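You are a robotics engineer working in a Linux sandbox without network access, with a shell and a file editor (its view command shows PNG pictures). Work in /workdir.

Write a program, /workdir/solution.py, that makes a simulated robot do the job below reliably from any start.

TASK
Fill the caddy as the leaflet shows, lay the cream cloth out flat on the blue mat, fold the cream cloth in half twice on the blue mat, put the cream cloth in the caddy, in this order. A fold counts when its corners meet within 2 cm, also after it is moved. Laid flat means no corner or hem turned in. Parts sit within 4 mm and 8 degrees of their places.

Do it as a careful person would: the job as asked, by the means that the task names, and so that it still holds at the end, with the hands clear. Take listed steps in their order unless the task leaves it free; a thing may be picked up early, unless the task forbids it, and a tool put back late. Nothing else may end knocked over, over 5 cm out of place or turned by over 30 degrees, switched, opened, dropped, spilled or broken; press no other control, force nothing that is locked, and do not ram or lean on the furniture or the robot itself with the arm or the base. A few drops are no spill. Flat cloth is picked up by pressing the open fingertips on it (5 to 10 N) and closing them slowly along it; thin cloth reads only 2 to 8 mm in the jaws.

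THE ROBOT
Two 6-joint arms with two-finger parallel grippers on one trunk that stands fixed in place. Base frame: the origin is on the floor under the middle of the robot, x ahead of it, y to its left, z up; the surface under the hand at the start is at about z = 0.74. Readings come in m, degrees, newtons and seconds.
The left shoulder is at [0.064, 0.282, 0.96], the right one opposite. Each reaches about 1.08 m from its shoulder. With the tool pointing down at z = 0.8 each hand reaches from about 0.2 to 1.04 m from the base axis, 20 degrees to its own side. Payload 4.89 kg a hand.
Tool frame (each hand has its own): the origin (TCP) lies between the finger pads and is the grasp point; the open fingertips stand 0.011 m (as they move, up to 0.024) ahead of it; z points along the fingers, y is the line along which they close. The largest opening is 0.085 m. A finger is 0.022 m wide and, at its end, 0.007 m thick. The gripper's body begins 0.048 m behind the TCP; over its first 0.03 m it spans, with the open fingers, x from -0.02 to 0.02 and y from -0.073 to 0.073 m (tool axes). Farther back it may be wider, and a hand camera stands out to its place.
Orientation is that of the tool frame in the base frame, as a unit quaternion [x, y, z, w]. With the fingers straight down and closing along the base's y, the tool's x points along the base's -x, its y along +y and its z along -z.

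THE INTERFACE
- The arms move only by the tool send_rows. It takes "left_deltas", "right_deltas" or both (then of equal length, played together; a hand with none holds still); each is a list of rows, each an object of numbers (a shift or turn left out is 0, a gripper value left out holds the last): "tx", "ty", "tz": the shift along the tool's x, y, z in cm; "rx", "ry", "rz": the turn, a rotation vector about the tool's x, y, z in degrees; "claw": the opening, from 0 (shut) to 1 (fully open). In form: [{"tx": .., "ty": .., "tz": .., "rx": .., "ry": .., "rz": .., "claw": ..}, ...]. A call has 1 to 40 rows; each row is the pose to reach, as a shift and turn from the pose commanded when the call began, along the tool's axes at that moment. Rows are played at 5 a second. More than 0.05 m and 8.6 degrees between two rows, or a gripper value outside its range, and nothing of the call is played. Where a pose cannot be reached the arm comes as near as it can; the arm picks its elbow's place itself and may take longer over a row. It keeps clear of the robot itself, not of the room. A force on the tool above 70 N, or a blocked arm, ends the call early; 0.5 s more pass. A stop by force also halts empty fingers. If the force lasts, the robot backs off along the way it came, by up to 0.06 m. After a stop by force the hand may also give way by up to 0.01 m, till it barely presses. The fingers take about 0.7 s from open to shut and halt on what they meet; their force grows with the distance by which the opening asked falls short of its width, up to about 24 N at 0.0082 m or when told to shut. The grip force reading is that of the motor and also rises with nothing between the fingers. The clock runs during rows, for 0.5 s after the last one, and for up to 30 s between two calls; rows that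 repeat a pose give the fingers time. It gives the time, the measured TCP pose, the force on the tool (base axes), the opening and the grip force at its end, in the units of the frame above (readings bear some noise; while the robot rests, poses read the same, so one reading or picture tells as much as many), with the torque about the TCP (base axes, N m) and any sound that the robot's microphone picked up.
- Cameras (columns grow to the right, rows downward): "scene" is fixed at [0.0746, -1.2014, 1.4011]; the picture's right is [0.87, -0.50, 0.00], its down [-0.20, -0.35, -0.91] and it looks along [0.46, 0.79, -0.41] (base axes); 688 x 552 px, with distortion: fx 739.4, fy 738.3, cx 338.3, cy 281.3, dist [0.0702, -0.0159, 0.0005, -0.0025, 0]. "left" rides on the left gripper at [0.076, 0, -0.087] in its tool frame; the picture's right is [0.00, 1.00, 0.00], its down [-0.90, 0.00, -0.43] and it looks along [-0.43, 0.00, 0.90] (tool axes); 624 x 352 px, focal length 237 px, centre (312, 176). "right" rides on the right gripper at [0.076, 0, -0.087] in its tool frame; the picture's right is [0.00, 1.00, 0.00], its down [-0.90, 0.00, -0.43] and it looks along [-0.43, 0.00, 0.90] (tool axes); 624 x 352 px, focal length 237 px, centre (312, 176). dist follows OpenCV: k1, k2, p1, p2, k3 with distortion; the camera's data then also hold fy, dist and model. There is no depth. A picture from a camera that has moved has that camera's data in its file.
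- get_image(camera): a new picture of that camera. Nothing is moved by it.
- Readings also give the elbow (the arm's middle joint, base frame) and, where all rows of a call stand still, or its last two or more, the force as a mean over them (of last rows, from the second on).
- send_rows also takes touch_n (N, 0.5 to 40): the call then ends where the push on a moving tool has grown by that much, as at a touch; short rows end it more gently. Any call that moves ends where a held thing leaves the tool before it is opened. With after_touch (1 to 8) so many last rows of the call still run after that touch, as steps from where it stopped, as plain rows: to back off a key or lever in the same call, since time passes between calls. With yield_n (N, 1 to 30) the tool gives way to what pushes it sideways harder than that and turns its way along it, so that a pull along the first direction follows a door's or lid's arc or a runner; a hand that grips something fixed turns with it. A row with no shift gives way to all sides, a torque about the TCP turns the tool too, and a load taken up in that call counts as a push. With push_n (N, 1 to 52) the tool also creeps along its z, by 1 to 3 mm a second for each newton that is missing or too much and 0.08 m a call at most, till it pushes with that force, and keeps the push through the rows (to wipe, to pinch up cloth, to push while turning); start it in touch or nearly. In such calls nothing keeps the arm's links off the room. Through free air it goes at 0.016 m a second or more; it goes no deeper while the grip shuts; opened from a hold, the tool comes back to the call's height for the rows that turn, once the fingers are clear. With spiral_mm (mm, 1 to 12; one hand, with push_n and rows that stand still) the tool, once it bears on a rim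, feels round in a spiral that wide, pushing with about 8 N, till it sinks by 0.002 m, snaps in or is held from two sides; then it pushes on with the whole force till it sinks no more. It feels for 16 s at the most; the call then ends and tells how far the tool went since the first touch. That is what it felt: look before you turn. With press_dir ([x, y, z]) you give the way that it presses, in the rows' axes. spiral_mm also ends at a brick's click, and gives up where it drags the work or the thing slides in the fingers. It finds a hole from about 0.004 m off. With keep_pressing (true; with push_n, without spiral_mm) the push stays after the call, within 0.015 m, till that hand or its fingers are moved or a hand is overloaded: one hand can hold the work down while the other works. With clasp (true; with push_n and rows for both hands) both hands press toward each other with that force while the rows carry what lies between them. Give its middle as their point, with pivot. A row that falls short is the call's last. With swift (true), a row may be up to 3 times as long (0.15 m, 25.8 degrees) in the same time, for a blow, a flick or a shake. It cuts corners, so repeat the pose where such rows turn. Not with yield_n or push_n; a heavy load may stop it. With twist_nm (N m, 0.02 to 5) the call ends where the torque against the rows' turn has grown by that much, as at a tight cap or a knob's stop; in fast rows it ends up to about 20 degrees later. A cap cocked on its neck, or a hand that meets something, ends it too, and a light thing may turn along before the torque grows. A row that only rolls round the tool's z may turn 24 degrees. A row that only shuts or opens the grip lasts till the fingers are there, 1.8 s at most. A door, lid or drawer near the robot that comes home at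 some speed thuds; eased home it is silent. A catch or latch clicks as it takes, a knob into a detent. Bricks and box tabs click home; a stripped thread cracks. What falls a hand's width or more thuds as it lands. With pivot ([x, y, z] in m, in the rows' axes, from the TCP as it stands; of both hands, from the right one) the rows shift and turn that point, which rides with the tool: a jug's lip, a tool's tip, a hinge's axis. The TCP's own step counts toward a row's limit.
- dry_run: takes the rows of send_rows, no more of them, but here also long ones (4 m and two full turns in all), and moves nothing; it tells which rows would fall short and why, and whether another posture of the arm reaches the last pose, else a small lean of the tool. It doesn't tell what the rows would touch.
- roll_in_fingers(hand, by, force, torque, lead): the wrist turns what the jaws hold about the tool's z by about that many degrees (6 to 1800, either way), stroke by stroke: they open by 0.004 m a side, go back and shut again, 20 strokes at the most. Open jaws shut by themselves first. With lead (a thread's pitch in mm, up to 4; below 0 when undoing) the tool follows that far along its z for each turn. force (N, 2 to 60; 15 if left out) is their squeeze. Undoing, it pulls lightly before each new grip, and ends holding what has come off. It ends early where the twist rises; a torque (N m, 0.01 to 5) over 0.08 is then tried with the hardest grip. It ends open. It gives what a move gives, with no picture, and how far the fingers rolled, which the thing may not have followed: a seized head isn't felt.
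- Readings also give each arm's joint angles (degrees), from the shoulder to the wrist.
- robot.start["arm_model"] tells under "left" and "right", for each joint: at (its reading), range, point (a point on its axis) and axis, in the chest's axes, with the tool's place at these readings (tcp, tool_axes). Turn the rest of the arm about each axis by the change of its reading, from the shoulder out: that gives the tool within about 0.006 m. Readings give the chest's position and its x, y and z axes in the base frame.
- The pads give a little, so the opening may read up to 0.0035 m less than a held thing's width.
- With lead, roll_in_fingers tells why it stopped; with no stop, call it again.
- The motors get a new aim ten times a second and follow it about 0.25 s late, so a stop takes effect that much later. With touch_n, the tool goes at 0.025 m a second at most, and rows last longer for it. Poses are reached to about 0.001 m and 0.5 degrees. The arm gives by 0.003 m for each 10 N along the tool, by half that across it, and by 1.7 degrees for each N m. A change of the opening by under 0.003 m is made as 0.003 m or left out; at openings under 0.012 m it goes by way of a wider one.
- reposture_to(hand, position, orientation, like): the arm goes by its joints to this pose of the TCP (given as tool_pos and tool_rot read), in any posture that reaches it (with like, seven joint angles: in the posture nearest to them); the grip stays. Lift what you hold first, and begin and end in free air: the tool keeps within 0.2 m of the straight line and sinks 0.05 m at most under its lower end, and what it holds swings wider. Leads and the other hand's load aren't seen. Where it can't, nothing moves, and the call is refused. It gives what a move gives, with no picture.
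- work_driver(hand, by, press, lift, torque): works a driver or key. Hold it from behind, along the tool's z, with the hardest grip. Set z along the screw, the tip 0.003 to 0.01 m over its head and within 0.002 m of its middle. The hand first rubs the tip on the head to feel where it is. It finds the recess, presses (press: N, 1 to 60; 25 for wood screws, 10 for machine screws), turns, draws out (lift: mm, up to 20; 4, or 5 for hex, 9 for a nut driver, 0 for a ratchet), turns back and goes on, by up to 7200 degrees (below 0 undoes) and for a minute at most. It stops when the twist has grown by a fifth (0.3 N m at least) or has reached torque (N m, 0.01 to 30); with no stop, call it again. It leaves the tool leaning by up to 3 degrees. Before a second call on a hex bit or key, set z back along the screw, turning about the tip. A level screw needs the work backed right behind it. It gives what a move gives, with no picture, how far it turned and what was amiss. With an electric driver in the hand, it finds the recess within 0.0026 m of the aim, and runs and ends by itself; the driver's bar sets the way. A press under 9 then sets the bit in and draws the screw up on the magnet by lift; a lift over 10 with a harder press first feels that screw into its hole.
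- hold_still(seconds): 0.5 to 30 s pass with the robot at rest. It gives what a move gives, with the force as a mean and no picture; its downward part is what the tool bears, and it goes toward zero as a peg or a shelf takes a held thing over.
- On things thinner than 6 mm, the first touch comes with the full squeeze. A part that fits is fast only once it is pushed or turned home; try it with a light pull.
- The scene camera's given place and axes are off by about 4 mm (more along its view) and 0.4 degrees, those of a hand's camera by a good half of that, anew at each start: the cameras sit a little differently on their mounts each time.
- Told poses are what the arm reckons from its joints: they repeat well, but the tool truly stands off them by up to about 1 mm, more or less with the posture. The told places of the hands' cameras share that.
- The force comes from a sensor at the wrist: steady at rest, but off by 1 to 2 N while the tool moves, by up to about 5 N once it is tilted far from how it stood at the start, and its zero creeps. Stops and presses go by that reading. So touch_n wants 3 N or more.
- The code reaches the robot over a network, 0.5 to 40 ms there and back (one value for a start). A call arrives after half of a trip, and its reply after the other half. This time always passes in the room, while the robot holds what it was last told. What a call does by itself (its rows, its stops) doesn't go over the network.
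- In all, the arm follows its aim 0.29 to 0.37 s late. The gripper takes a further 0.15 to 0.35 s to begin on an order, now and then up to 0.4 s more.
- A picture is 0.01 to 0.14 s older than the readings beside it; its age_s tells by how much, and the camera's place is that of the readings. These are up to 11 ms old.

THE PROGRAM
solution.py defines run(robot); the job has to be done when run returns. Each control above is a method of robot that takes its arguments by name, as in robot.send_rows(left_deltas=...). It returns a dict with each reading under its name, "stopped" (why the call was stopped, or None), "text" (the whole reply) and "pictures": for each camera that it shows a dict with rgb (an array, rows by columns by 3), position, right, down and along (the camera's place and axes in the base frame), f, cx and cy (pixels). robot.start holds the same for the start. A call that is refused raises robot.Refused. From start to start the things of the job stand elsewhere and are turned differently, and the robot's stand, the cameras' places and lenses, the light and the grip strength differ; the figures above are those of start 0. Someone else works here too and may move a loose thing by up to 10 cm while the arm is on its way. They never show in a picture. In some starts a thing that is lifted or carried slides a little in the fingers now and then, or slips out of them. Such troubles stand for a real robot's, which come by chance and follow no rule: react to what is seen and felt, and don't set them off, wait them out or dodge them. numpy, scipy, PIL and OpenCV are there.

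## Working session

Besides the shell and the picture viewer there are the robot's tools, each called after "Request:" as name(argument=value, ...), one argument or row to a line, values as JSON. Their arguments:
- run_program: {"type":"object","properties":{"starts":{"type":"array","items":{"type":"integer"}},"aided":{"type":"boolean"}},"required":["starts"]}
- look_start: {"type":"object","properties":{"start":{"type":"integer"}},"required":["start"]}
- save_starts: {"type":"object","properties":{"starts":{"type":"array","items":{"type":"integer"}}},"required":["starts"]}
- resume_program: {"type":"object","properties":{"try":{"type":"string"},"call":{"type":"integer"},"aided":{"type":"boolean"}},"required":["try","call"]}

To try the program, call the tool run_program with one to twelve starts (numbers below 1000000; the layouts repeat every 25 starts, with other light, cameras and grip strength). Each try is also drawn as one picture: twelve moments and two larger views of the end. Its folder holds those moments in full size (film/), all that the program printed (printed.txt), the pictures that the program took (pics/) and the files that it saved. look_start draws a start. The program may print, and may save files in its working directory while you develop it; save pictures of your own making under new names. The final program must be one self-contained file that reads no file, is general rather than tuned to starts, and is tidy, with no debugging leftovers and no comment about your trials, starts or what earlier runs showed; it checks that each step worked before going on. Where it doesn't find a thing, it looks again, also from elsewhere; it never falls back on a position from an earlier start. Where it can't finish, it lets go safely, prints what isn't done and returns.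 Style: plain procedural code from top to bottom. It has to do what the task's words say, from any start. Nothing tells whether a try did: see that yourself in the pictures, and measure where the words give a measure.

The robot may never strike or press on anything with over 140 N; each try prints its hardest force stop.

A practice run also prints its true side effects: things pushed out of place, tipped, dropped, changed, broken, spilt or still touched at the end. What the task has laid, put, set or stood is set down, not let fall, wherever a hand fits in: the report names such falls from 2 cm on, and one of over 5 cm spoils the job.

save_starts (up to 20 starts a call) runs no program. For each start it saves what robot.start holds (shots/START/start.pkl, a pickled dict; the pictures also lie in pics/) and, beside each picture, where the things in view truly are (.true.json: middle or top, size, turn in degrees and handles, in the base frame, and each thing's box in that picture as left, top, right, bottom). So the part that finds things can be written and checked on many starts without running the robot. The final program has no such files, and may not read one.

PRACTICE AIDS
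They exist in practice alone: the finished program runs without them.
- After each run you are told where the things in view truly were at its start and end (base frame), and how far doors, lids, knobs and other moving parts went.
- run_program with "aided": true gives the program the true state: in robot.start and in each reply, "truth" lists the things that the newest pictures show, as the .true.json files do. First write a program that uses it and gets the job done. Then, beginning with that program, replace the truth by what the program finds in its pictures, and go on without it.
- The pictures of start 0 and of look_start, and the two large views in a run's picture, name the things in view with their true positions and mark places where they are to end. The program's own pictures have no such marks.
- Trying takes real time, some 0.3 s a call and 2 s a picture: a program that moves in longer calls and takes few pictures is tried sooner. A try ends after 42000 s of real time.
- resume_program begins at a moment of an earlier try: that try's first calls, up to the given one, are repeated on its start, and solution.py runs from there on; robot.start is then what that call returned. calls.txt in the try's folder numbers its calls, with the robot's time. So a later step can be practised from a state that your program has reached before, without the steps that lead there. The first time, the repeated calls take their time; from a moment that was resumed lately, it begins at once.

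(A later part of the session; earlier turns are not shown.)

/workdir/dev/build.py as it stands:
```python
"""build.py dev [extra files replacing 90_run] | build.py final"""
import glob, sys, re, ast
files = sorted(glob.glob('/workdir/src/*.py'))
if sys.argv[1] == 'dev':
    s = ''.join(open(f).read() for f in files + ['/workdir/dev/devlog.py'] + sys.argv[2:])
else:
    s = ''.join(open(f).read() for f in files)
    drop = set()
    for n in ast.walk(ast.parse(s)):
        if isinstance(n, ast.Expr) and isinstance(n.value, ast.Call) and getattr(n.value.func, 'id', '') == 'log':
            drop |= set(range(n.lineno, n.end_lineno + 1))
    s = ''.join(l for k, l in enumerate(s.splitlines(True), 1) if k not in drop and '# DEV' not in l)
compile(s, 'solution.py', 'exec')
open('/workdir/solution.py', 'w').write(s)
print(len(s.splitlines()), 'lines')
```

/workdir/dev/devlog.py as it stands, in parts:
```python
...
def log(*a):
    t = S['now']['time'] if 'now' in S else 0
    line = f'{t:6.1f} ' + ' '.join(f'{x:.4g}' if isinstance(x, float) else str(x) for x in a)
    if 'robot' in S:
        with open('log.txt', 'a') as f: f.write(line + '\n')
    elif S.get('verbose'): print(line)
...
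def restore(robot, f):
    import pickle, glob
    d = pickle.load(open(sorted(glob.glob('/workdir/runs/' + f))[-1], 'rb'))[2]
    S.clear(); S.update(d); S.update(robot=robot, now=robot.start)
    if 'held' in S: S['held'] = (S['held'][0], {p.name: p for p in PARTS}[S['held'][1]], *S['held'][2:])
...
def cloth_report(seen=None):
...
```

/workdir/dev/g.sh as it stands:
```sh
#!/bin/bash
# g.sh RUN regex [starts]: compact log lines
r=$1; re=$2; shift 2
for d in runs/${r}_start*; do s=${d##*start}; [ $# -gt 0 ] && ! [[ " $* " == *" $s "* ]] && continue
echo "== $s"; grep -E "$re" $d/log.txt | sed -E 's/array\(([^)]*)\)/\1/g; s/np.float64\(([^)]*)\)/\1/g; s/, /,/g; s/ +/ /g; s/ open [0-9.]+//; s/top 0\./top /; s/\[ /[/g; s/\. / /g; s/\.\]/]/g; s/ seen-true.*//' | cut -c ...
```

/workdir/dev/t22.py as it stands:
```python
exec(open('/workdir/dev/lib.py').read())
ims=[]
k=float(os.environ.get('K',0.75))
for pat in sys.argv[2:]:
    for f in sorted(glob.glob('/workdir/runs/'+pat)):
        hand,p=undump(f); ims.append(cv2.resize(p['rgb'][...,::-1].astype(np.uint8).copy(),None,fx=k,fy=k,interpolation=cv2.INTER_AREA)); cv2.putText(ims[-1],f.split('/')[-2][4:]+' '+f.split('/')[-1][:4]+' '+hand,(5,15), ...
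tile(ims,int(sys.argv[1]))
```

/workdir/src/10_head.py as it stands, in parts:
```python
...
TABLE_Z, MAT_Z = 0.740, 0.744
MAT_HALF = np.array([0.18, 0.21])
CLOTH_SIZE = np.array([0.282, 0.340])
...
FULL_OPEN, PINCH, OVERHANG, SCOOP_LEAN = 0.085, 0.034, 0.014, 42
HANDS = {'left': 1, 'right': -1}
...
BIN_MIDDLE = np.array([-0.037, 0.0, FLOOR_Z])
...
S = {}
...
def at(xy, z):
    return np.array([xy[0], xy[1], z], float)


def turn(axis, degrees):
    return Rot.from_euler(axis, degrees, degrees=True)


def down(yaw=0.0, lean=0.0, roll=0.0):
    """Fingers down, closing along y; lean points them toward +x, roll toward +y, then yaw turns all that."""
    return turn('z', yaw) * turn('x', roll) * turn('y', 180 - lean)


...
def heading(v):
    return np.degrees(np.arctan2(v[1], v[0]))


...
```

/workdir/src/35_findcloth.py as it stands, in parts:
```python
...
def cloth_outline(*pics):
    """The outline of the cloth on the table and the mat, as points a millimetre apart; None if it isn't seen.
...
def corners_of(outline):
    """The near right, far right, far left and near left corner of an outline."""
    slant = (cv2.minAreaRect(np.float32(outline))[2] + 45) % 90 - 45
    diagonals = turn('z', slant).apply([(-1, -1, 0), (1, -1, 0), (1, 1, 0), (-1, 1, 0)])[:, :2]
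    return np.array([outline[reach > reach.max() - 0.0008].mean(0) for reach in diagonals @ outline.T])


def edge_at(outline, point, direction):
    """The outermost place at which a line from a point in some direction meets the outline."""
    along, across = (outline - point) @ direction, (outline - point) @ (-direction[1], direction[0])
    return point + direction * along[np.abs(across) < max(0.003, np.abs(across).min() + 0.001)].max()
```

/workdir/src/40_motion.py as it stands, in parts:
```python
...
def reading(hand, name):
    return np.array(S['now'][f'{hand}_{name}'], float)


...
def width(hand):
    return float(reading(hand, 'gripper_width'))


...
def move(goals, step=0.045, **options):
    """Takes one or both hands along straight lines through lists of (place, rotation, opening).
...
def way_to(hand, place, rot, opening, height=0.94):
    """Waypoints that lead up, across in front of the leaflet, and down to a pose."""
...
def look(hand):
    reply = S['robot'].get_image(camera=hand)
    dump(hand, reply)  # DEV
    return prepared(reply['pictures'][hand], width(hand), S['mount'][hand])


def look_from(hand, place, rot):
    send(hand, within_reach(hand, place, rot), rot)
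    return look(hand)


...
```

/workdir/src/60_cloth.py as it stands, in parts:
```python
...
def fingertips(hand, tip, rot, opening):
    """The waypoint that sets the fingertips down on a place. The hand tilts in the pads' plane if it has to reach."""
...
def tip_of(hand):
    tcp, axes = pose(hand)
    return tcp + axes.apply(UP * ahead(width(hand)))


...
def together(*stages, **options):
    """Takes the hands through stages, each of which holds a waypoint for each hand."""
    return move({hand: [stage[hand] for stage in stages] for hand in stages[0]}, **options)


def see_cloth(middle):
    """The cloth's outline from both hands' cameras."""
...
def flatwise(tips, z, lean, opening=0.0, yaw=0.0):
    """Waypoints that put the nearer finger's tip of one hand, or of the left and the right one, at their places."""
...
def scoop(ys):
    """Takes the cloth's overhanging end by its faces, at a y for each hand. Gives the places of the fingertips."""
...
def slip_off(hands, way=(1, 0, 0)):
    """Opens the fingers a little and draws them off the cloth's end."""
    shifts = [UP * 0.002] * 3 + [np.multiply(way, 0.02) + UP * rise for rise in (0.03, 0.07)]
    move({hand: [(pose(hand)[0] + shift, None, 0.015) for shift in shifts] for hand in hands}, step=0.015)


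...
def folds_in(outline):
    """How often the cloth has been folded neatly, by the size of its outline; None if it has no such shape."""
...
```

View /workdir/view/a.png

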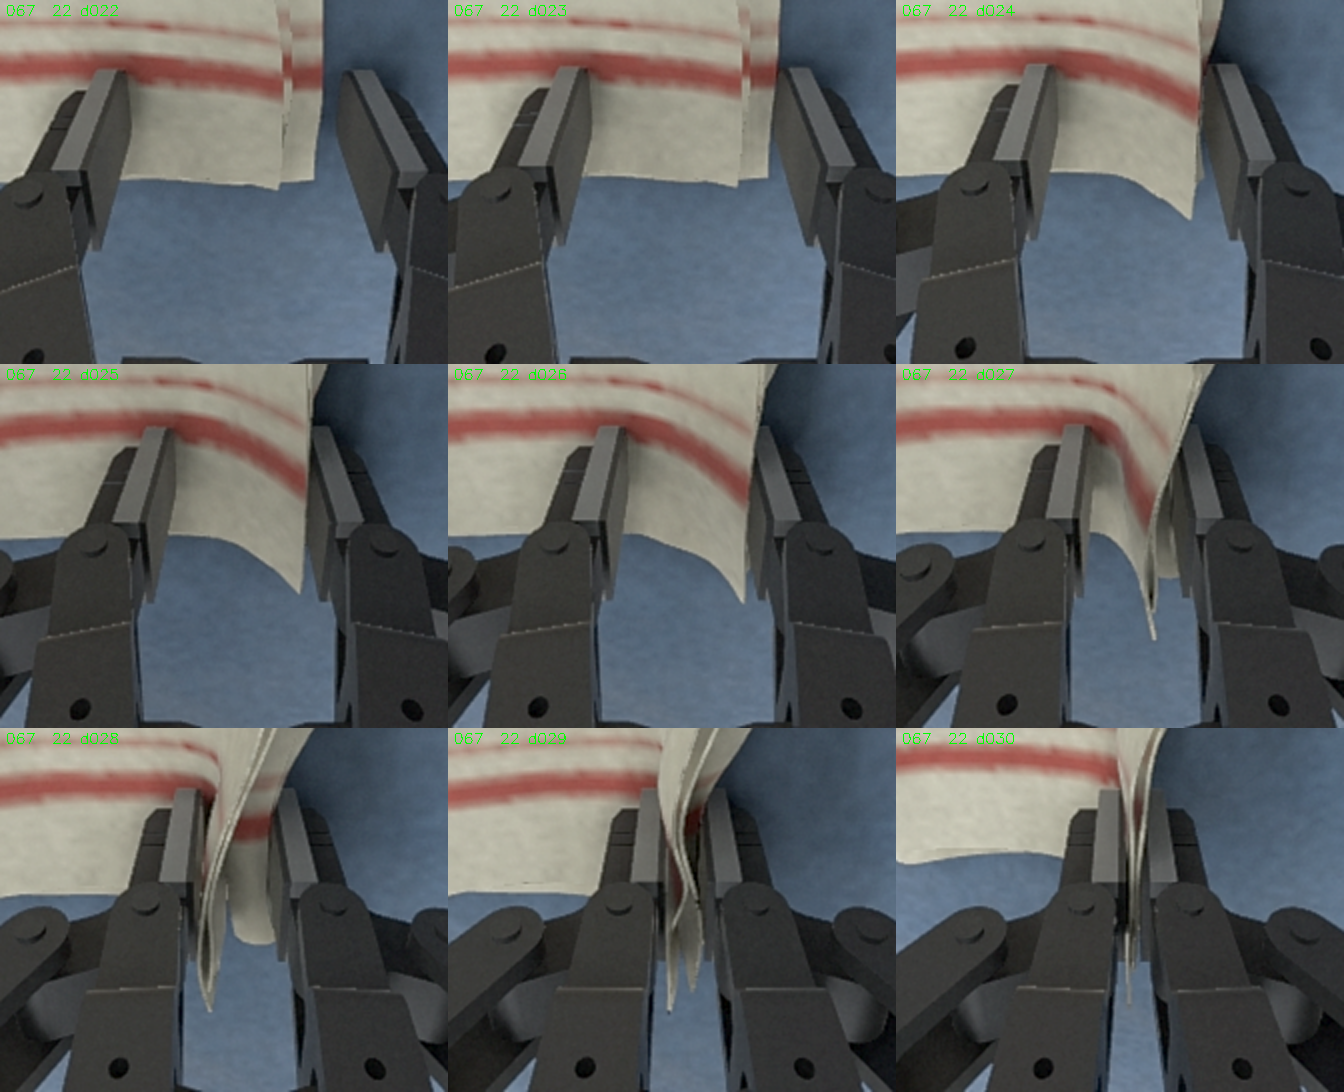

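```bash
cd /workdir; sed -n 1,40p dev/p1.py; for r in 056 057; do W=190 dev/g.sh $r .; done
```

```text
def shove(outline, way, offset, angle, travel, lean):
    middle = corners_of(outline).mean(0)
    across = np.array([-way[1], way[0]])
    ends = [edge_at(outline, middle + across * (offset + side * 0.046), -way) for side in (-1, 1)]
    yaw = heading(ends[1] - ends[0]) - 90
    way = turn('z', yaw).apply((1, 0, 0))
    flip = yaw < -100 or yaw > 100
    rot = down((yaw + 180) % 360 if flip else yaw, lean if flip else -lean)
    spot = np.mean(ends, 0) - way[:2] * (0.011 + 0.008)
    press({'right': (spot, rot)}, FULL_OPEN, 3)
    look('right')
    log('pressed', yaw, reading('right', 'contact_force'), reading('right', 'torque'), tip_of('right'))
    tcp, axes = pose('right')
    tcp = tcp + way * 0.012
    shares = np.linspace(0, 1, 21)
    steps = np.array([turn('z', angle * s).apply(way) for s in shares]) * travel / 20
    middles = at(middle, tcp[2]) + np.cumsum(steps, 0) - (steps + steps[0]) / 2
    rows = [(m + turn('z', angle * s).apply(tcp - middles[0]), turn('z', angle * s) * axes, None) for m, s in zip(middles, shares)]
    for part in (rows[:11], rows[11:]):
        z = pose('right')[0][2]
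        move({'right': [(at(p, z), r, o) for p, r, o in part]}, step=0.012, push_n=2.5)
        look('right')
        log('arc', reading('right', 'contact_force'), reading('right', 'torque'), tip_of('right'), cloth_report())
    back = -turn('z', angle).apply(way)
    move({'right': [(pose('right')[0] + back * 0.025 + UP * z, None, None) for z in (0.008, 0.06)]})
    outline = see_cloth(middles[-1][:2])
    c = corners_of(outline)
    log('end', middles[-1][:2] - S['mat'][:2], c.mean(0) - S['mat'][:2], [round(heading(c[k] - c[k - 1])) for k in range(4)])
    move({'left': way_to('left', np.array([0.56, c[:, 1].max() + 0.38, 0.98]), down(), FULL_OPEN)})
    return outline

def run(robot):
    n = int(os.getcwd().split('start')[-1])
    restore(robot, f'055_start{n}/d019*')
    outline = cloth_outline(look('left'), look('right'))
    corners = corners_of(outline)
    log('start', cloth_report(), corners - S['mat'][:2])
    move({'left': way_to('left', np.array([0.56, corners[:, 1].max() + 0.38, 0.98]), down(), FULL_OPEN)})
    outline = shove(outline, np.array([1.0, 0]), 0.02, -90, 0.085 * np.pi / 2, VARIANT[0])
== 22
 129.2 start at [42,24,3] [[-3,3,1],[7,-1,-2],[-2,1,-2],[-3,-2,2]] top 762 SPREAD 11 [[-0.0875 0.0175]
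 [0.0485 0.0235]
 [0.0485 0.1915]
 [-0.097 0.182 ]]
 140.3 pressed [-1.4 -0.5 4 ] [-0.05 -0.07 -0.01] [0.6133 0.0507 0.7439]
 143.3 arc 30 [-1 2.9 3.2] [-0.06 -0.01 -0.04] [0.6467 -0.0226 0.744 ] at [28,-21,3] [[-2,3,1],[6,-4,-2],[-1,5,-2],[-4,-4,2]] top 773 SPREAD 11
 146.3 arc 60 [0.2 2.5 3.5] [0.01 -0.07 -0.02] [0.6416 -0.0995 0.744 ] at [-1,-81,3] [[-2,3,1],[6,-5,-2],[1,6,-2],[-6,-3,2]] top 776 SPREAD 13
 149.3 arc 90 [1.4 1.2 2.3] [0.05 -0.04 -0.04] [0.599 -0.1612 0.7442] at [-84,-127,3] [[-1,3,1],[4,-7,-2],[4,5,-2],[-7,-2,2]] top 777 SPREAD 14
 154.9 cloth 0.02309 at [-84,-127,3] [[-1,3,1],[4,-7,-2],[4,5,-2],[-8,-2,2]] top 772 SPREAD 14
 154.9 end [[-0.183 -0.031 ]
 [-0.08 -0.133 ]
 [0.025 -0.0275]
 [-0.061 0.076 ]]
== 22
 129.2 start at [42,24,3] [[-3,3,1],[7,-1,-2],[-2,1,-2],[-3,-2,2]] top 762 SPREAD 11 [[-0.0875 0.0175]
 [0.0485 0.0235]
 [0.0485 0.1915]
 [-0.0975 0.1815]]
 141.5 pressed 1.868 [1.7 -1.2 4.1] [0.11 -0.13 -0.07] [0.5046 -0.0319 0.7488]
 144.7 arc [-17.1 0 20 ] [-0.28 0.35 -0.37] [0.6107 0.0009 0.7485] at [28,-11,3] [[-1,4,1],[4,-6,-2],[-1,2,-2],[-4,-1,2]] top 77 SPREAD 12
 147.7 arc [-12 9.4 17.9] [0.07 0.59 -0.33] [0.7124 -0.0449 0.7485] at [-1,-37,3] [[2,4,1],[-1,-8,-2],[1,2,-2],[-4,3,2]] top 769 SPREAD 12
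 148.9 SETTLED stopped in row 3 (right hand): the held thing left the tool; the commanded pose is now the measured one [(0.0852,0.1)]
 156.5 cloth 0.02375 at [-2,-37,3] [[3,4,1],[-1,-8,-2],[2,2,-2],[-3,3,2]] top 763 SPREAD 12
 156.5 end [0.0657 0.0214] [0.0714 0.0333] [-80,7,97,-173]
 168.7 pressed -172.6 [-0.9 0.1 3.9] [-0.06 0.02 -0.03] [0.8062 -0.1044 0.7468]
 171.9 arc [10 1.6 12.8] [0.02 0.03 -0.03] [0.7 -0.1175 0.7466] at [-26,-54,2] [[3,3,2],[2,-7,-1],[3,3,-1],[-6,2,2]] top 786 SPREAD 12
 174.9 arc [9.7 1.4 13.6] [-0.01 -0.04 -0.02] [0.5966 -0.1312 0.7455] at [-102,-58,2] [[0,4,2],[4,-9,-1],[6,1,-1],[-9,3,1]] top 785 SPREAD 18
 176.2 SETTLED stopped in row 3 (right hand): the held thing left the tool; the commanded pose is now the measured one [(0.0852,0.1)]
 181.5 cloth 0.01325 at [-101,-58,2] [[0,4,2],[3,-9,-1],[5,1,-1],[-10,3,2]] top 785 SPREAD 18
 181.5 end [-0.1247 0.0077] [-0.0706 0.0098] [-74,20,90,-175]
```

```bash
cd /workdir; grep -n 'STEP second\|STEP stow' runs/065_start22/log.txt runs/065_start45/log.txt; awk '$0~/ 1(0[5-9]|1[0-3])\.[0-9]/' runs/065_start22/calls.txt | cut -c1-120; ls runs/065_start22/*.pkl | xargs -n1 basename | tr '\n' ' '; grep -E 'cloth 0.04|scooped' runs/065_start*/log.txt | sed 's/seen-true.*//; s/runs.065_//; s/.log.txt//' | cut -c1-200
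```

```text
runs/065_start22/log.txt:26: 111.0 STEP second_fold
runs/065_start22/log.txt:32: 133.6 STEP stow
runs/065_start45/log.txt:26: 107.8 STEP second_fold
runs/065_start45/log.txt:32: 129.4 STEP stow
56 105.8 s send_rows
57 111.0 s send_rows
58 111.0 s get_image
59 111.2 s get_image
d001_calibrate.pkl d002_calibrate.pkl d003_calibrate.pkl d004_calibrate.pkl d005_calibrate.pkl d006_calibrate.pkl d007_first_found.pkl d008_first_found.pkl d009_see_cloth.pkl d010_see_cloth.pkl d011_see_cloth.pkl d012_see_cloth.pkl d013_see_cloth.pkl d014_see_cloth.pkl d015_see_cloth.pkl d016_see_cloth.pkl d017_second_fold.pkl d018_see_cloth.pkl d019_see_cloth.pkl d020_gather.pkl d021_stow.pkl d022_stow.pkl start18: 186.9   cloth 0.04393 true [[-225, -23, -6], [53, -16, 1], [46, -15, 1], [-232, -26, -12]] open 0.53 top 0.757 B-T near [-7. -3. -6.] far [-7.  1.] 
start18: 201.6   cloth 0.0455 true [[-211, -18, -2], [65, 3, 1], [59, -2, 1], [-221, -22, -3]] open 0.52 top 0.757 B-T near [-10.  -4.  -1.] far [-6. -5.] 
start20: 115.2   cloth 0.04397 true [[-228, -144, -6], [52, -138, 1], [41, -135, 1], [-234, -147, -14]] open 0.53 top 0.758 B-T near [-6. -3. -8.] far [-11.   3.] 
start20: 125.1   scooped true [[-214, -141, 19], [52, -138, 1], [41, -135, 1], [-215, -146, 19]] open 0.5 top 0.764 B-T near [-1. -5.  0.] far [-11.   3.]
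start22: 111.0   cloth 0.04425 true [[-226, 17, -5], [53, 27, 2], [41, 25, 1], [-235, 15, -13]] open 0.53 top 0.757 B-T near [-9. -2. -8.] far [-12.  -2.] 
start22: 120.7   scooped true [[-214, 20, 19], [53, 27, 2], [41, 25, 1], [-215, 16, 19]] open 0.5 top 0.766 B-T near [-1. -4.  0.] far [-12.  -2.]
start29: 185.3   cloth 0.04317 true [[-229, -27, -7], [49, -21, 1], [43, -22, 1], [-233, -30, -16]] open 0.52 top 0.757 B-T near [-4. -3. -9.] far [-6. -1.] 
start29: 195.2   scooped true [[-214, -24, 19], [49, -21, 1], [43, -22, 1], [-215, -28, 19]] open 0.5 top 0.766 B-T near [-1. -4.  0.] far [-6. -1.]
start34: 204.8   cloth 0.04663 true [[-132, -107, 1], [33, -158, 12], [39, 170, 11], [-57, 225, 0]] open 0.52 top 0.76 sides 173 328 111 340 
start34: 322.8   cloth 0.0437 true [[-220, 18, -3], [57, 39, 1], [43, 26, 1], [-234, 15, -15]] open 0.52 top 0.759 B-T near [-14.  -3. -12.] far [-14. -13.] 
start34: 333.4   scooped true [[-212, 22, 16], [57, 40, 1], [43, 26, 1], [-217, 16, 20]] open 0.49 top 0.765 B-T near [-5. -6.  4.] far [-14. -14.]
start4: 109.3   cloth 0.04358 true [[-228, -27, -5], [51, -16, 2], [45, -15, 1], [-232, -30, -14]] open 0.52 top 0.757 B-T near [-4. -3. -9.] far [-6.  1.] 
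start4: 119.5   scooped true [[-215, -25, 20], [51, -16, 2], [45, -15, 1], [-215, -29, 19]] open 0.5 top 0.766 B-T near [ 0. -4. -1.] far [-6.  1.]
start43: 179.5   cloth 0.04392 true [[-226, -23, -5], [50, -15, 1], [40, -12, 1], [-235, -26, -15]] open 0.52 top 0.757 B-T near [ -9.  -3. -10.] far [-10.   3.] 
start43: 188.7   scooped true [[-214, -21, 20], [50, -15, 1], [40, -12, 1], [-217, -25, 22]] open 0.5 top 0.766 B-T near [-3. -4.  2.] far [-10.   3.]
start45: 107.8   cloth 0.04409 true [[-227, -143, -5], [52, -137, 1], [42, -136, 1], [-234, -145, -12]] open 0.53 top 0.757 B-T near [-7. -2. -7.] far [-10.   1.] 
start45: 116.7   scooped true [[-214, -140, 19], [52, -137, 1], [42, -136, 1], [-214, -144, 19]] open 0.51 top 0.766 B-T near [ 0. -4.  0.] far [-10.   1.]
start47: 104.4   cloth 0.04414 true [[-228, 18, -6], [52, 22, 1], [44, 24, 1], [-234, 15, -12]] open 0.53 top 0.757 B-T near [-6. -3. -6.] far [-8.  2.] 
start47: 114.8   scooped true [[-215, 20, 20], [52, 22, 1], [44, 24, 1], [-217, 15, 21]] open 0.51 top 0.766 B-T near [-2. -5.  1.] far [-8.  2.]
start54: 103.4   cloth 0.04346 true [[-227, -28, -5], [53, -21, 1], [44, -20, 1], [-234, -31, -14]] open 0.52 top 0.757 B-T near [-7. -3. -9.] far [-9.  1.] 
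start54: 112.6   scooped true [[-216, -25, 20], [52, -21, 1], [44, -20, 1], [-215, -30, 18]] open 0.5 top 0.765 B-T near [ 1. -5. -2.] far [-8.  1.]
start59: 104.7   cloth 0.04384 true [[-229, 19, -7], [51, 21, 1], [44, 23, 1], [-234, 16, -14]] open 0.53 top 0.757 B-T near [-5. -3. -7.] far [-7.  2.] 
start59: 114.1   scooped true [[-214, 22, 18], [51, 21, 1], [44, 23, 1], [-215, 17, 18]] open 0.5 top 0.766 B-T near [-1. -5.  0.] far [-7.  2.]
start9: 114.5   cloth 0.04428 true [[-225, 18, -3], [54, 23, 1], [49, 48, 1], [-224, 17, -4]] open 0.52 top 0.765 B-T near [ 1. -1. -1.] far [-5. 25.] 
start9: 124.4   scooped true [[-213, 23, 19], [54, 23, 1], [49, 48, 1], [-211, 19, 15]] open 0.5 top 0.765 B-T near [ 2. -4. -4.] far [-5. 25.]
```

```bash
cd /workdir; cat > dev/p7.py <<'E'

def second_fold(outline):
    """Lifts the doubled cloth by its overhanging end, lays its other end at the mat's near edge and folds back onto that."""
    near = corners_of(outline)[0]
    crease = edge_at(outline, near + (0.03, 0.08), np.array([0, 1.0]))
    grips = scoop({'left': crease[1] - 0.018, 'right': near[1] + 0.017})
    hang, start = CLOTH_SIZE[0] - 0.018, S['mat'][0] - MAT_HALF[0] + 0.004

    def end_at(x, height, lean, shift=0.0):
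        return flatwise({hand: (x, tip[1] + shift) for hand, tip in grips.items()}, MAT_Z + height, lean)

    together(end_at(start - 0.01, 0.09, 15), end_at(start - 0.035, hang + 0.015, 0), step=0.02)
    look('right')  # DEV
    log('  hang', cloth_report())
    together(end_at(start - 0.03, hang - 0.005, 0), end_at(start + 0.06, hang - 0.055, 0), end_at(start + 0.175, 0.11, 0), step=0.015)
    seen = cloth_outline(look('right'))
    end = seen[np.argmax(seen @ (-1, -1))]
    log('  half', end - S['mat'][:2], cloth_report())

    def folded_back(degrees):
        sweep = np.radians(degrees)
        return end_at(end[0] + 0.018 + 0.125 * (1 + np.cos(sweep)), 0.009 + 0.09 * np.sin(sweep), (degrees - 90) / 3,
                      end[1] - near[1])

    together(*[folded_back(degrees) for degrees in range(90, 151, 15)], step=0.02)
    seen = cloth_outline(look('right'))
    end = seen[np.argmax(seen @ (-1, -1) - (np.linalg.norm(seen - end, axis=1) > 0.03))]
    log('  nearly', end - S['mat'][:2], cloth_report())
    together(folded_back(165), folded_back(180), step=0.01)
    log('  placed', cloth_report())
    slip_off(HANDS, (-1, 0, 0))
    return see_cloth(end + (0.07, 0.085))


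def push_to_edge(outline):
    """Pushes the folded cloth by its crease till its open side hangs just over the table's edge."""
    corners = corners_of(outline)
    y = corners[:, 1].mean()
    crease = np.mean([edge_at(outline, np.array([corners[:, 0].mean(), y + side * 0.046]), np.array([1.0, 0])) for side in (-1, 1)], 0)
    shift = corners[0, 0] - (S['edge'] - 0.017)
    move({'left': way_to('left', np.array([0.56, y + 0.42, 0.98]), down(), FULL_OPEN)})
    rot = down(0, 20)
    def pusher(dx, z):
        return fingertips('right', at(crease + (dx, 0), MAT_Z + z), rot, FULL_OPEN)
    move({'right': way_to('right', *pusher(0.024, 0.06))})
    move({'right': [pusher(0.024, 0.01), pusher(0.024, 0.002)]}, step=0.02)
    move({'right': [pusher(0.01 - shift - 0.008, 0.002)]}, step=0.008)
    look('right')
    log('  pushed', shift, reading('right', 'contact_force'), cloth_report())
    move({'right': [pusher(0.03 - shift, 0.01), pusher(0.04 - shift, 0.06)]}, step=0.02)
    return see_cloth((S['edge'] + 0.07, y))


def stow(outline):
    outline = push_to_edge(outline)
    inset = 0.04
    side = corners_of(outline)[0, 1]
    move({'left': way_to('left', np.array([0.56, side + 0.45, 0.98]), down(), FULL_OPEN)})
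    grip = scoop({'right': side + inset})['right']
    look('right')
    tow(grip, inset)


def tow(grip, inset):
    place, rot = S['caddy']
    middle, yaw = place + rot.apply(BIN_MIDDLE + (0.08 - inset, 0, 0)), heading(rot.apply((0, 1, 0)))

    def over_bin(x, y, z, lean, twist=0, opening=0.0):
        return flatwise({'right': middle + rot.apply((x, y, 0))}, z, lean, opening, yaw + twist)

    pivot = np.array([0.085, 0.06, 0])
    together(*[flatwise({'right': at(grip, 0) + pivot - turn('z', angle).apply(pivot) + (0, -0.04 * angle / 70, 0)},
                        0.753 + angle / 9000, SCOOP_LEAN - angle / 7, 0, angle) for angle in range(0, 71, 10)], step=0.015)
    look('right')
    log('  turned', tip_of('right') - middle, cloth_report())
    before = rot.inv().apply(tip_of('right') - middle)[1]
    together(over_bin(-0.05, min(before, 0.21), 0.775, 30, -20), over_bin(-0.045, min(before, 0.16), 0.8, 30, -20), over_bin(-0.035, 0.09, 0.8, 30, -15), step=0.015)
    look('right')
    log('  wall', cloth_report())
    together(over_bin(-0.015, 0.02, 0.78, 30, -5), over_bin(0, -0.025, 0.762, 25), over_bin(0, -0.045, 0.753, 25), step=0.015)
    look('right')
    log('  laid', width('right'), cloth_report())
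    slip_off(['right'], rot.apply((0, -1, 0)))
    look_from('right', middle + (0.02, 0, 0.17), down(0, -20))
    log('  END', cloth_report())

def run(robot):
    n = int(os.getcwd().split('start')[-1])
    restore(robot, f'065_start{n}/d016*')
    outline = cloth_outline(look('left'), look('right'))
    log('start', cloth_report())
    outline = second_fold(outline)
    folds_in(outline)
    stow(outline)
E
python3 dev/build.py dev dev/p7.py
```

```text
1587 lines
```

Request:
resume_program(
  try="065_start22",
  call=57,
  aided=true,
)

```text
start 22: the program ran to its end; ended at 193 s after 42 calls; force stops 0; side effects: none; picture: runs/068_start22/film.png
truly, at the start (base frame, m): blue starch bottle middle [0.719, 0.116, 0.803], turned -119.0 degrees; yellow stain stick middle [0.725, 0.19, 0.786], turned -103.0 degrees; round clothes brush middle [0.732, 0.266, 0.793], turned 7.0 degrees; green lint roll middle [0.911, 0.003, 0.79], turned 108.0 degrees; orange stopper middle [0.818, 0.143, 0.752], turned -146.0 degrees; cream cloth middle [0.53, 0.192, 0.74], its own corners [[0.394, 0.366, 0.717], [0.391, 0.026, 0.73], [0.669, 0.022, 0.745], [0.664, 0.364, 0.741]], 100% lying open; blue mat top [0.625, -0.155, 0.744], turned -90.0 degrees; caddy top [0.573, -0.525, 0.744], turned -90.0 degrees; caddy middle [0.61, -0.525, 0.772], turned -90.0 degrees
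truly, at the end (base frame, m): blue starch bottle middle [0.719, 0.116, 0.803], turned -119.0 degrees; yellow stain stick middle [0.725, 0.19, 0.786], turned -103.0 degrees; round clothes brush middle [0.732, 0.266, 0.793], turned 7.0 degrees; green lint roll middle [0.911, 0.003, 0.79], turned 108.0 degrees; orange stopper middle [0.818, 0.143, 0.752], turned -146.0 degrees; cream cloth middle [0.566, -0.443, 0.756], its own corners [[0.656, -0.58, 0.746], [0.652, -0.57, 0.747], [0.566, -0.385, 0.741], [0.573, -0.395, 0.741]], 44% lying open; blue mat top [0.625, -0.155, 0.744], turned -90.0 degrees; caddy top [0.573, -0.525, 0.744], turned -90.0 degrees; caddy middle [0.61, -0.525, 0.772], turned -90.0 degrees; leaflet middle [0.933, -0.306, 0.873], turned -102.0 degrees
```

```bash
cd /workdir; W=200 dev/g.sh 068 .; ls runs/068*/*.pkl | xargs -n1 basename | tr '\n' ' '; K=0.55 python3 dev/t22.py 4 '068_start22/d019*' '068_start22/d0[23]*'
```

```text
== 22
 111.0 start true [[-226,17,-5],[53,27,2],[41,25,1],[-235,15,-13]] top 757 B-T near [-9 -2 -8] far [-12 -2]
 120.5 scooped true [[-215,21,20],[53,27,2],[41,25,1],[-216,17,21]] top 765 B-T near [-1 -4 1] far [-12 -2]
 120.5 hold? [(0.0019,28.5),(0.0019,28.2)]
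 124.2 hang true [[-211,21,295],[-224,33,15],[-224,36,23],[-211,16,298]] top 1.042 B-T near [0 -5 3] far [0 3]
 129.0 half [-0.215 0.036] true [[-1,22,126],[-207,29,-3],[-204,35,-2],[-2,18,129]] top 873 B-T near [-1 -4 3] far [3 6]
 132.2 nearly [-0.201 0.027] at [-192,34,34] [[8,6,35],[-9,-8,-37],[-5,-2,-35],[6,3,37]] top 817 SPREAD 77
 134.3 placed at [-196,30,12] [[5,2,11],[-6,-3,-13],[-2,3,-10],[3,-3,13]] top 786 SPREAD 27
 140.7 cloth 0.02369 at [-203,28,-2] [[-1,1,2],[2,-2,-1],[6,4,1],[-8,-3,-1]] top 787 SPREAD 15
 140.7 size [150 174] 0.9075
 140.7 sides [172 148.5682 154.3 125.8968]
 152.2 pushed 0.01552 [0.1 0.1 0.5] at [-216,34,-4] [[-2,1,2],[3,-3,1],[6,4,2],[-8,-2,-5]] top 781 SPREAD 16
 158.3 cloth 0.02231 at [-216,34,-4] [[-2,1,2],[3,-3,1],[6,4,2],[-8,-2,-5]] top 767 SPREAD 16
 175.0 scooped at [-215,35,4] [[4,-1,10],[1,-3,-7],[4,2,-6],[-8,1,3]] top 767 SPREAD 17
 175.0 hold? [(0.0019,28.5)]
 178.8 turned [-0.0808 0.3615 0.0159] true [[-60,-23,27],[-215,32,-3],[-210,32,-2],[-65,-37,23]] top 775 B-T near [-5 -14 -4] far [5 0]
 183.5 wall true [[-12,-285,67],[-154,-79,1],[-155,-89,1],[-8,-289,69]] top 813 B-T near [4 -4 2] far [-1 -10]
 186.7 laid 0.0019 true [[25,-414,18],[-59,-230,-3],[-52,-240,-3],[29,-416,20]] top 786 B-T near [4 -2 2] far [7 -10]
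 193.1 END true [[27,-415,3],[-59,-230,-3],[-52,-240,-3],[31,-425,2]] top 785 B-T near [4 -10 -1] far [7 -10]
d017_run.pkl d018_run.pkl d019_second_fold.pkl d020_second_fold.pkl d021_second_fold.pkl d022_see_cloth.pkl d023_see_cloth.pkl d024_push_to_edge.pkl d025_see_cloth.pkl d026_see_cloth.pkl d027_scoop.pkl d028_stow.pkl d029_tow.pkl d030_tow.pkl d031_tow.pkl d032_tow.pkl 
```

View /workdir/view/a.png

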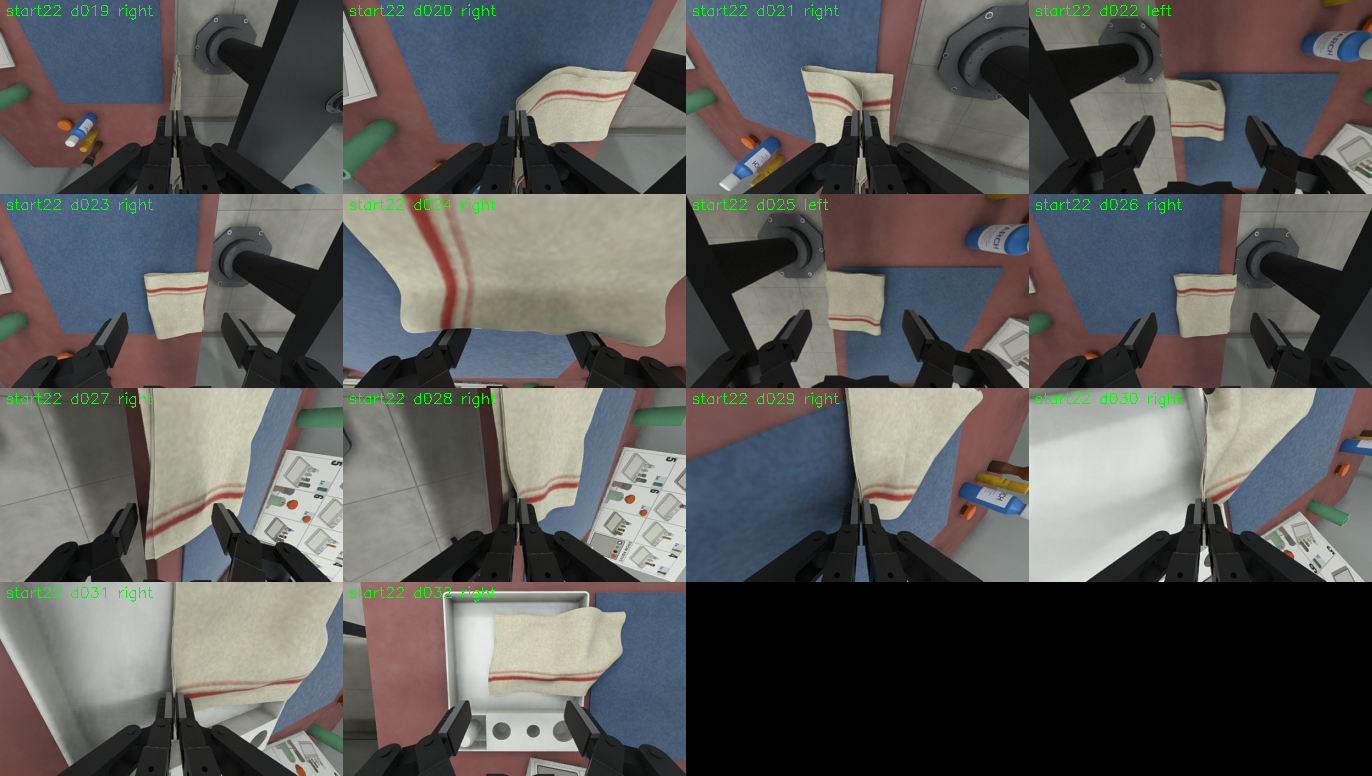

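```bash
cd /workdir; ls; wc -l src/*.py dev/p7.py; cat dev/p7.py
```

```text
dev
pics
runs
shots
solution.py
src
start0
view
  100 src/10_head.py
  244 src/20_vision.py
  167 src/30_findparts.py
   41 src/35_findcloth.py
  157 src/40_motion.py
  356 src/50_parts.py
  348 src/60_cloth.py
   14 src/90_run.py
   94 dev/p7.py
 1521 total

def second_fold(outline):
    """Lifts the doubled cloth by its overhanging end, lays its other end at the mat's near edge and folds back onto that."""
    near = corners_of(outline)[0]
    crease = edge_at(outline, near + (0.03, 0.08), np.array([0, 1.0]))
    grips = scoop({'left': crease[1] - 0.018, 'right': near[1] + 0.017})
    hang, start = CLOTH_SIZE[0] - 0.018, S['mat'][0] - MAT_HALF[0] + 0.004

    def end_at(x, height, lean, shift=0.0):
        return flatwise({hand: (x, tip[1] + shift) for hand, tip in grips.items()}, MAT_Z + height, lean)

    together(end_at(start - 0.01, 0.09, 15), end_at(start - 0.035, hang + 0.015, 0), step=0.02)
    look('right')  # DEV
    log('  hang', cloth_report())
    together(end_at(start - 0.03, hang - 0.005, 0), end_at(start + 0.06, hang - 0.055, 0), end_at(start + 0.175, 0.11, 0), step=0.015)
    seen = cloth_outline(look('right'))
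    end = seen[np.argmax(seen @ (-1, -1))]
    log('  half', end - S['mat'][:2], cloth_report())

    def folded_back(degrees):
        sweep = np.radians(degrees)
        return end_at(end[0] + 0.018 + 0.125 * (1 + np.cos(sweep)), 0.009 + 0.09 * np.sin(sweep), (degrees - 90) / 3,
                      end[1] - near[1])

    together(*[folded_back(degrees) for degrees in range(90, 151, 15)], step=0.02)
    seen = cloth_outline(look('right'))
    end = seen[np.argmax(seen @ (-1, -1) - (np.linalg.norm(seen - end, axis=1) > 0.03))]
    log('  nearly', end - S['mat'][:2], cloth_report())
    together(folded_back(165), folded_back(180), step=0.01)
    log('  placed', cloth_report())
    slip_off(HANDS, (-1, 0, 0))
    return see_cloth(end + (0.07, 0.085))


def push_to_edge(outline):
    """Pushes the folded cloth by its crease till its open side hangs just over the table's edge."""
    corners = corners_of(outline)
    y = corners[:, 1].mean()
    crease = np.mean([edge_at(outline, np.array([corners[:, 0].mean(), y + side * 0.046]), np.array([1.0, 0])) for side in (-1, 1)], 0)
    shift = corners[0, 0] - (S['edge'] - 0.017)
    move({'left': way_to('left', np.array([0.56, y + 0.42, 0.98]), down(), FULL_OPEN)})
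    rot = down(0, 20)
    def pusher(dx, z):
        return fingertips('right', at(crease + (dx, 0), MAT_Z + z), rot, FULL_OPEN)
    move({'right': way_to('right', *pusher(0.024, 0.06))})
    move({'right': [pusher(0.024, 0.01), pusher(0.024, 0.002)]}, step=0.02)
    move({'right': [pusher(0.01 - shift - 0.008, 0.002)]}, step=0.008)
    look('right')
    log('  pushed', shift, reading('right', 'contact_force'), cloth_report())
    move({'right': [pusher(0.03 - shift, 0.01), pusher(0.04 - shift, 0.06)]}, step=0.02)
    return see_cloth((S['edge'] + 0.07, y))


def stow(outline):
    outline = push_to_edge(outline)
    inset = 0.04
    side = corners_of(outline)[0, 1]
    move({'left': way_to('left', np.array([0.56, side + 0.45, 0.98]), down(), FULL_OPEN)})
    grip = scoop({'right': side + inset})['right']
    look('right')
    tow(grip, inset)


def tow(grip, inset):
    place, rot = S['caddy']
    middle, yaw = place + rot.apply(BIN_MIDDLE + (0.08 - inset, 0, 0)), heading(rot.apply((0, 1, 0)))

    def over_bin(x, y, z, lean, twist=0, opening=0.0):
        return flatwise({'right': middle + rot.apply((x, y, 0))}, z, lean, opening, yaw + twist)

    pivot = np.array([0.085, 0.06, 0])
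    together(*[flatwise({'right': at(grip, 0) + pivot - turn('z', angle).apply(pivot) + (0, -0.04 * angle / 70, 0)},
                        0.753 + angle / 9000, SCOOP_LEAN - angle / 7, 0, angle) for angle in range(0, 71, 10)], step=0.015)
    look('right')
    log('  turned', tip_of('right') - middle, cloth_report())
    before = rot.inv().apply(tip_of('right') - middle)[1]
    together(over_bin(-0.05, min(before, 0.21), 0.775, 30, -20), over_bin(-0.045, min(before, 0.16), 0.8, 30, -20), over_bin(-0.035, 0.09, 0.8, 30, -15), step=0.015)
    look('right')
    log('  wall', cloth_report())
    together(over_bin(-0.015, 0.02, 0.78, 30, -5), over_bin(0, -0.025, 0.762, 25), over_bin(0, -0.045, 0.753, 25), step=0.015)
    look('right')
    log('  laid', width('right'), cloth_report())
    slip_off(['right'], rot.apply((0, -1, 0)))
    look_from('right', middle + (0.02, 0, 0.17), down(0, -20))
    log('  END', cloth_report())

def run(robot):
    n = int(os.getcwd().split('start')[-1])
    restore(robot, f'065_start{n}/d016*')
    outline = cloth_outline(look('left'), look('right'))
    log('start', cloth_report())
    outline = second_fold(outline)
    folds_in(outline)
    stow(outline)
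```

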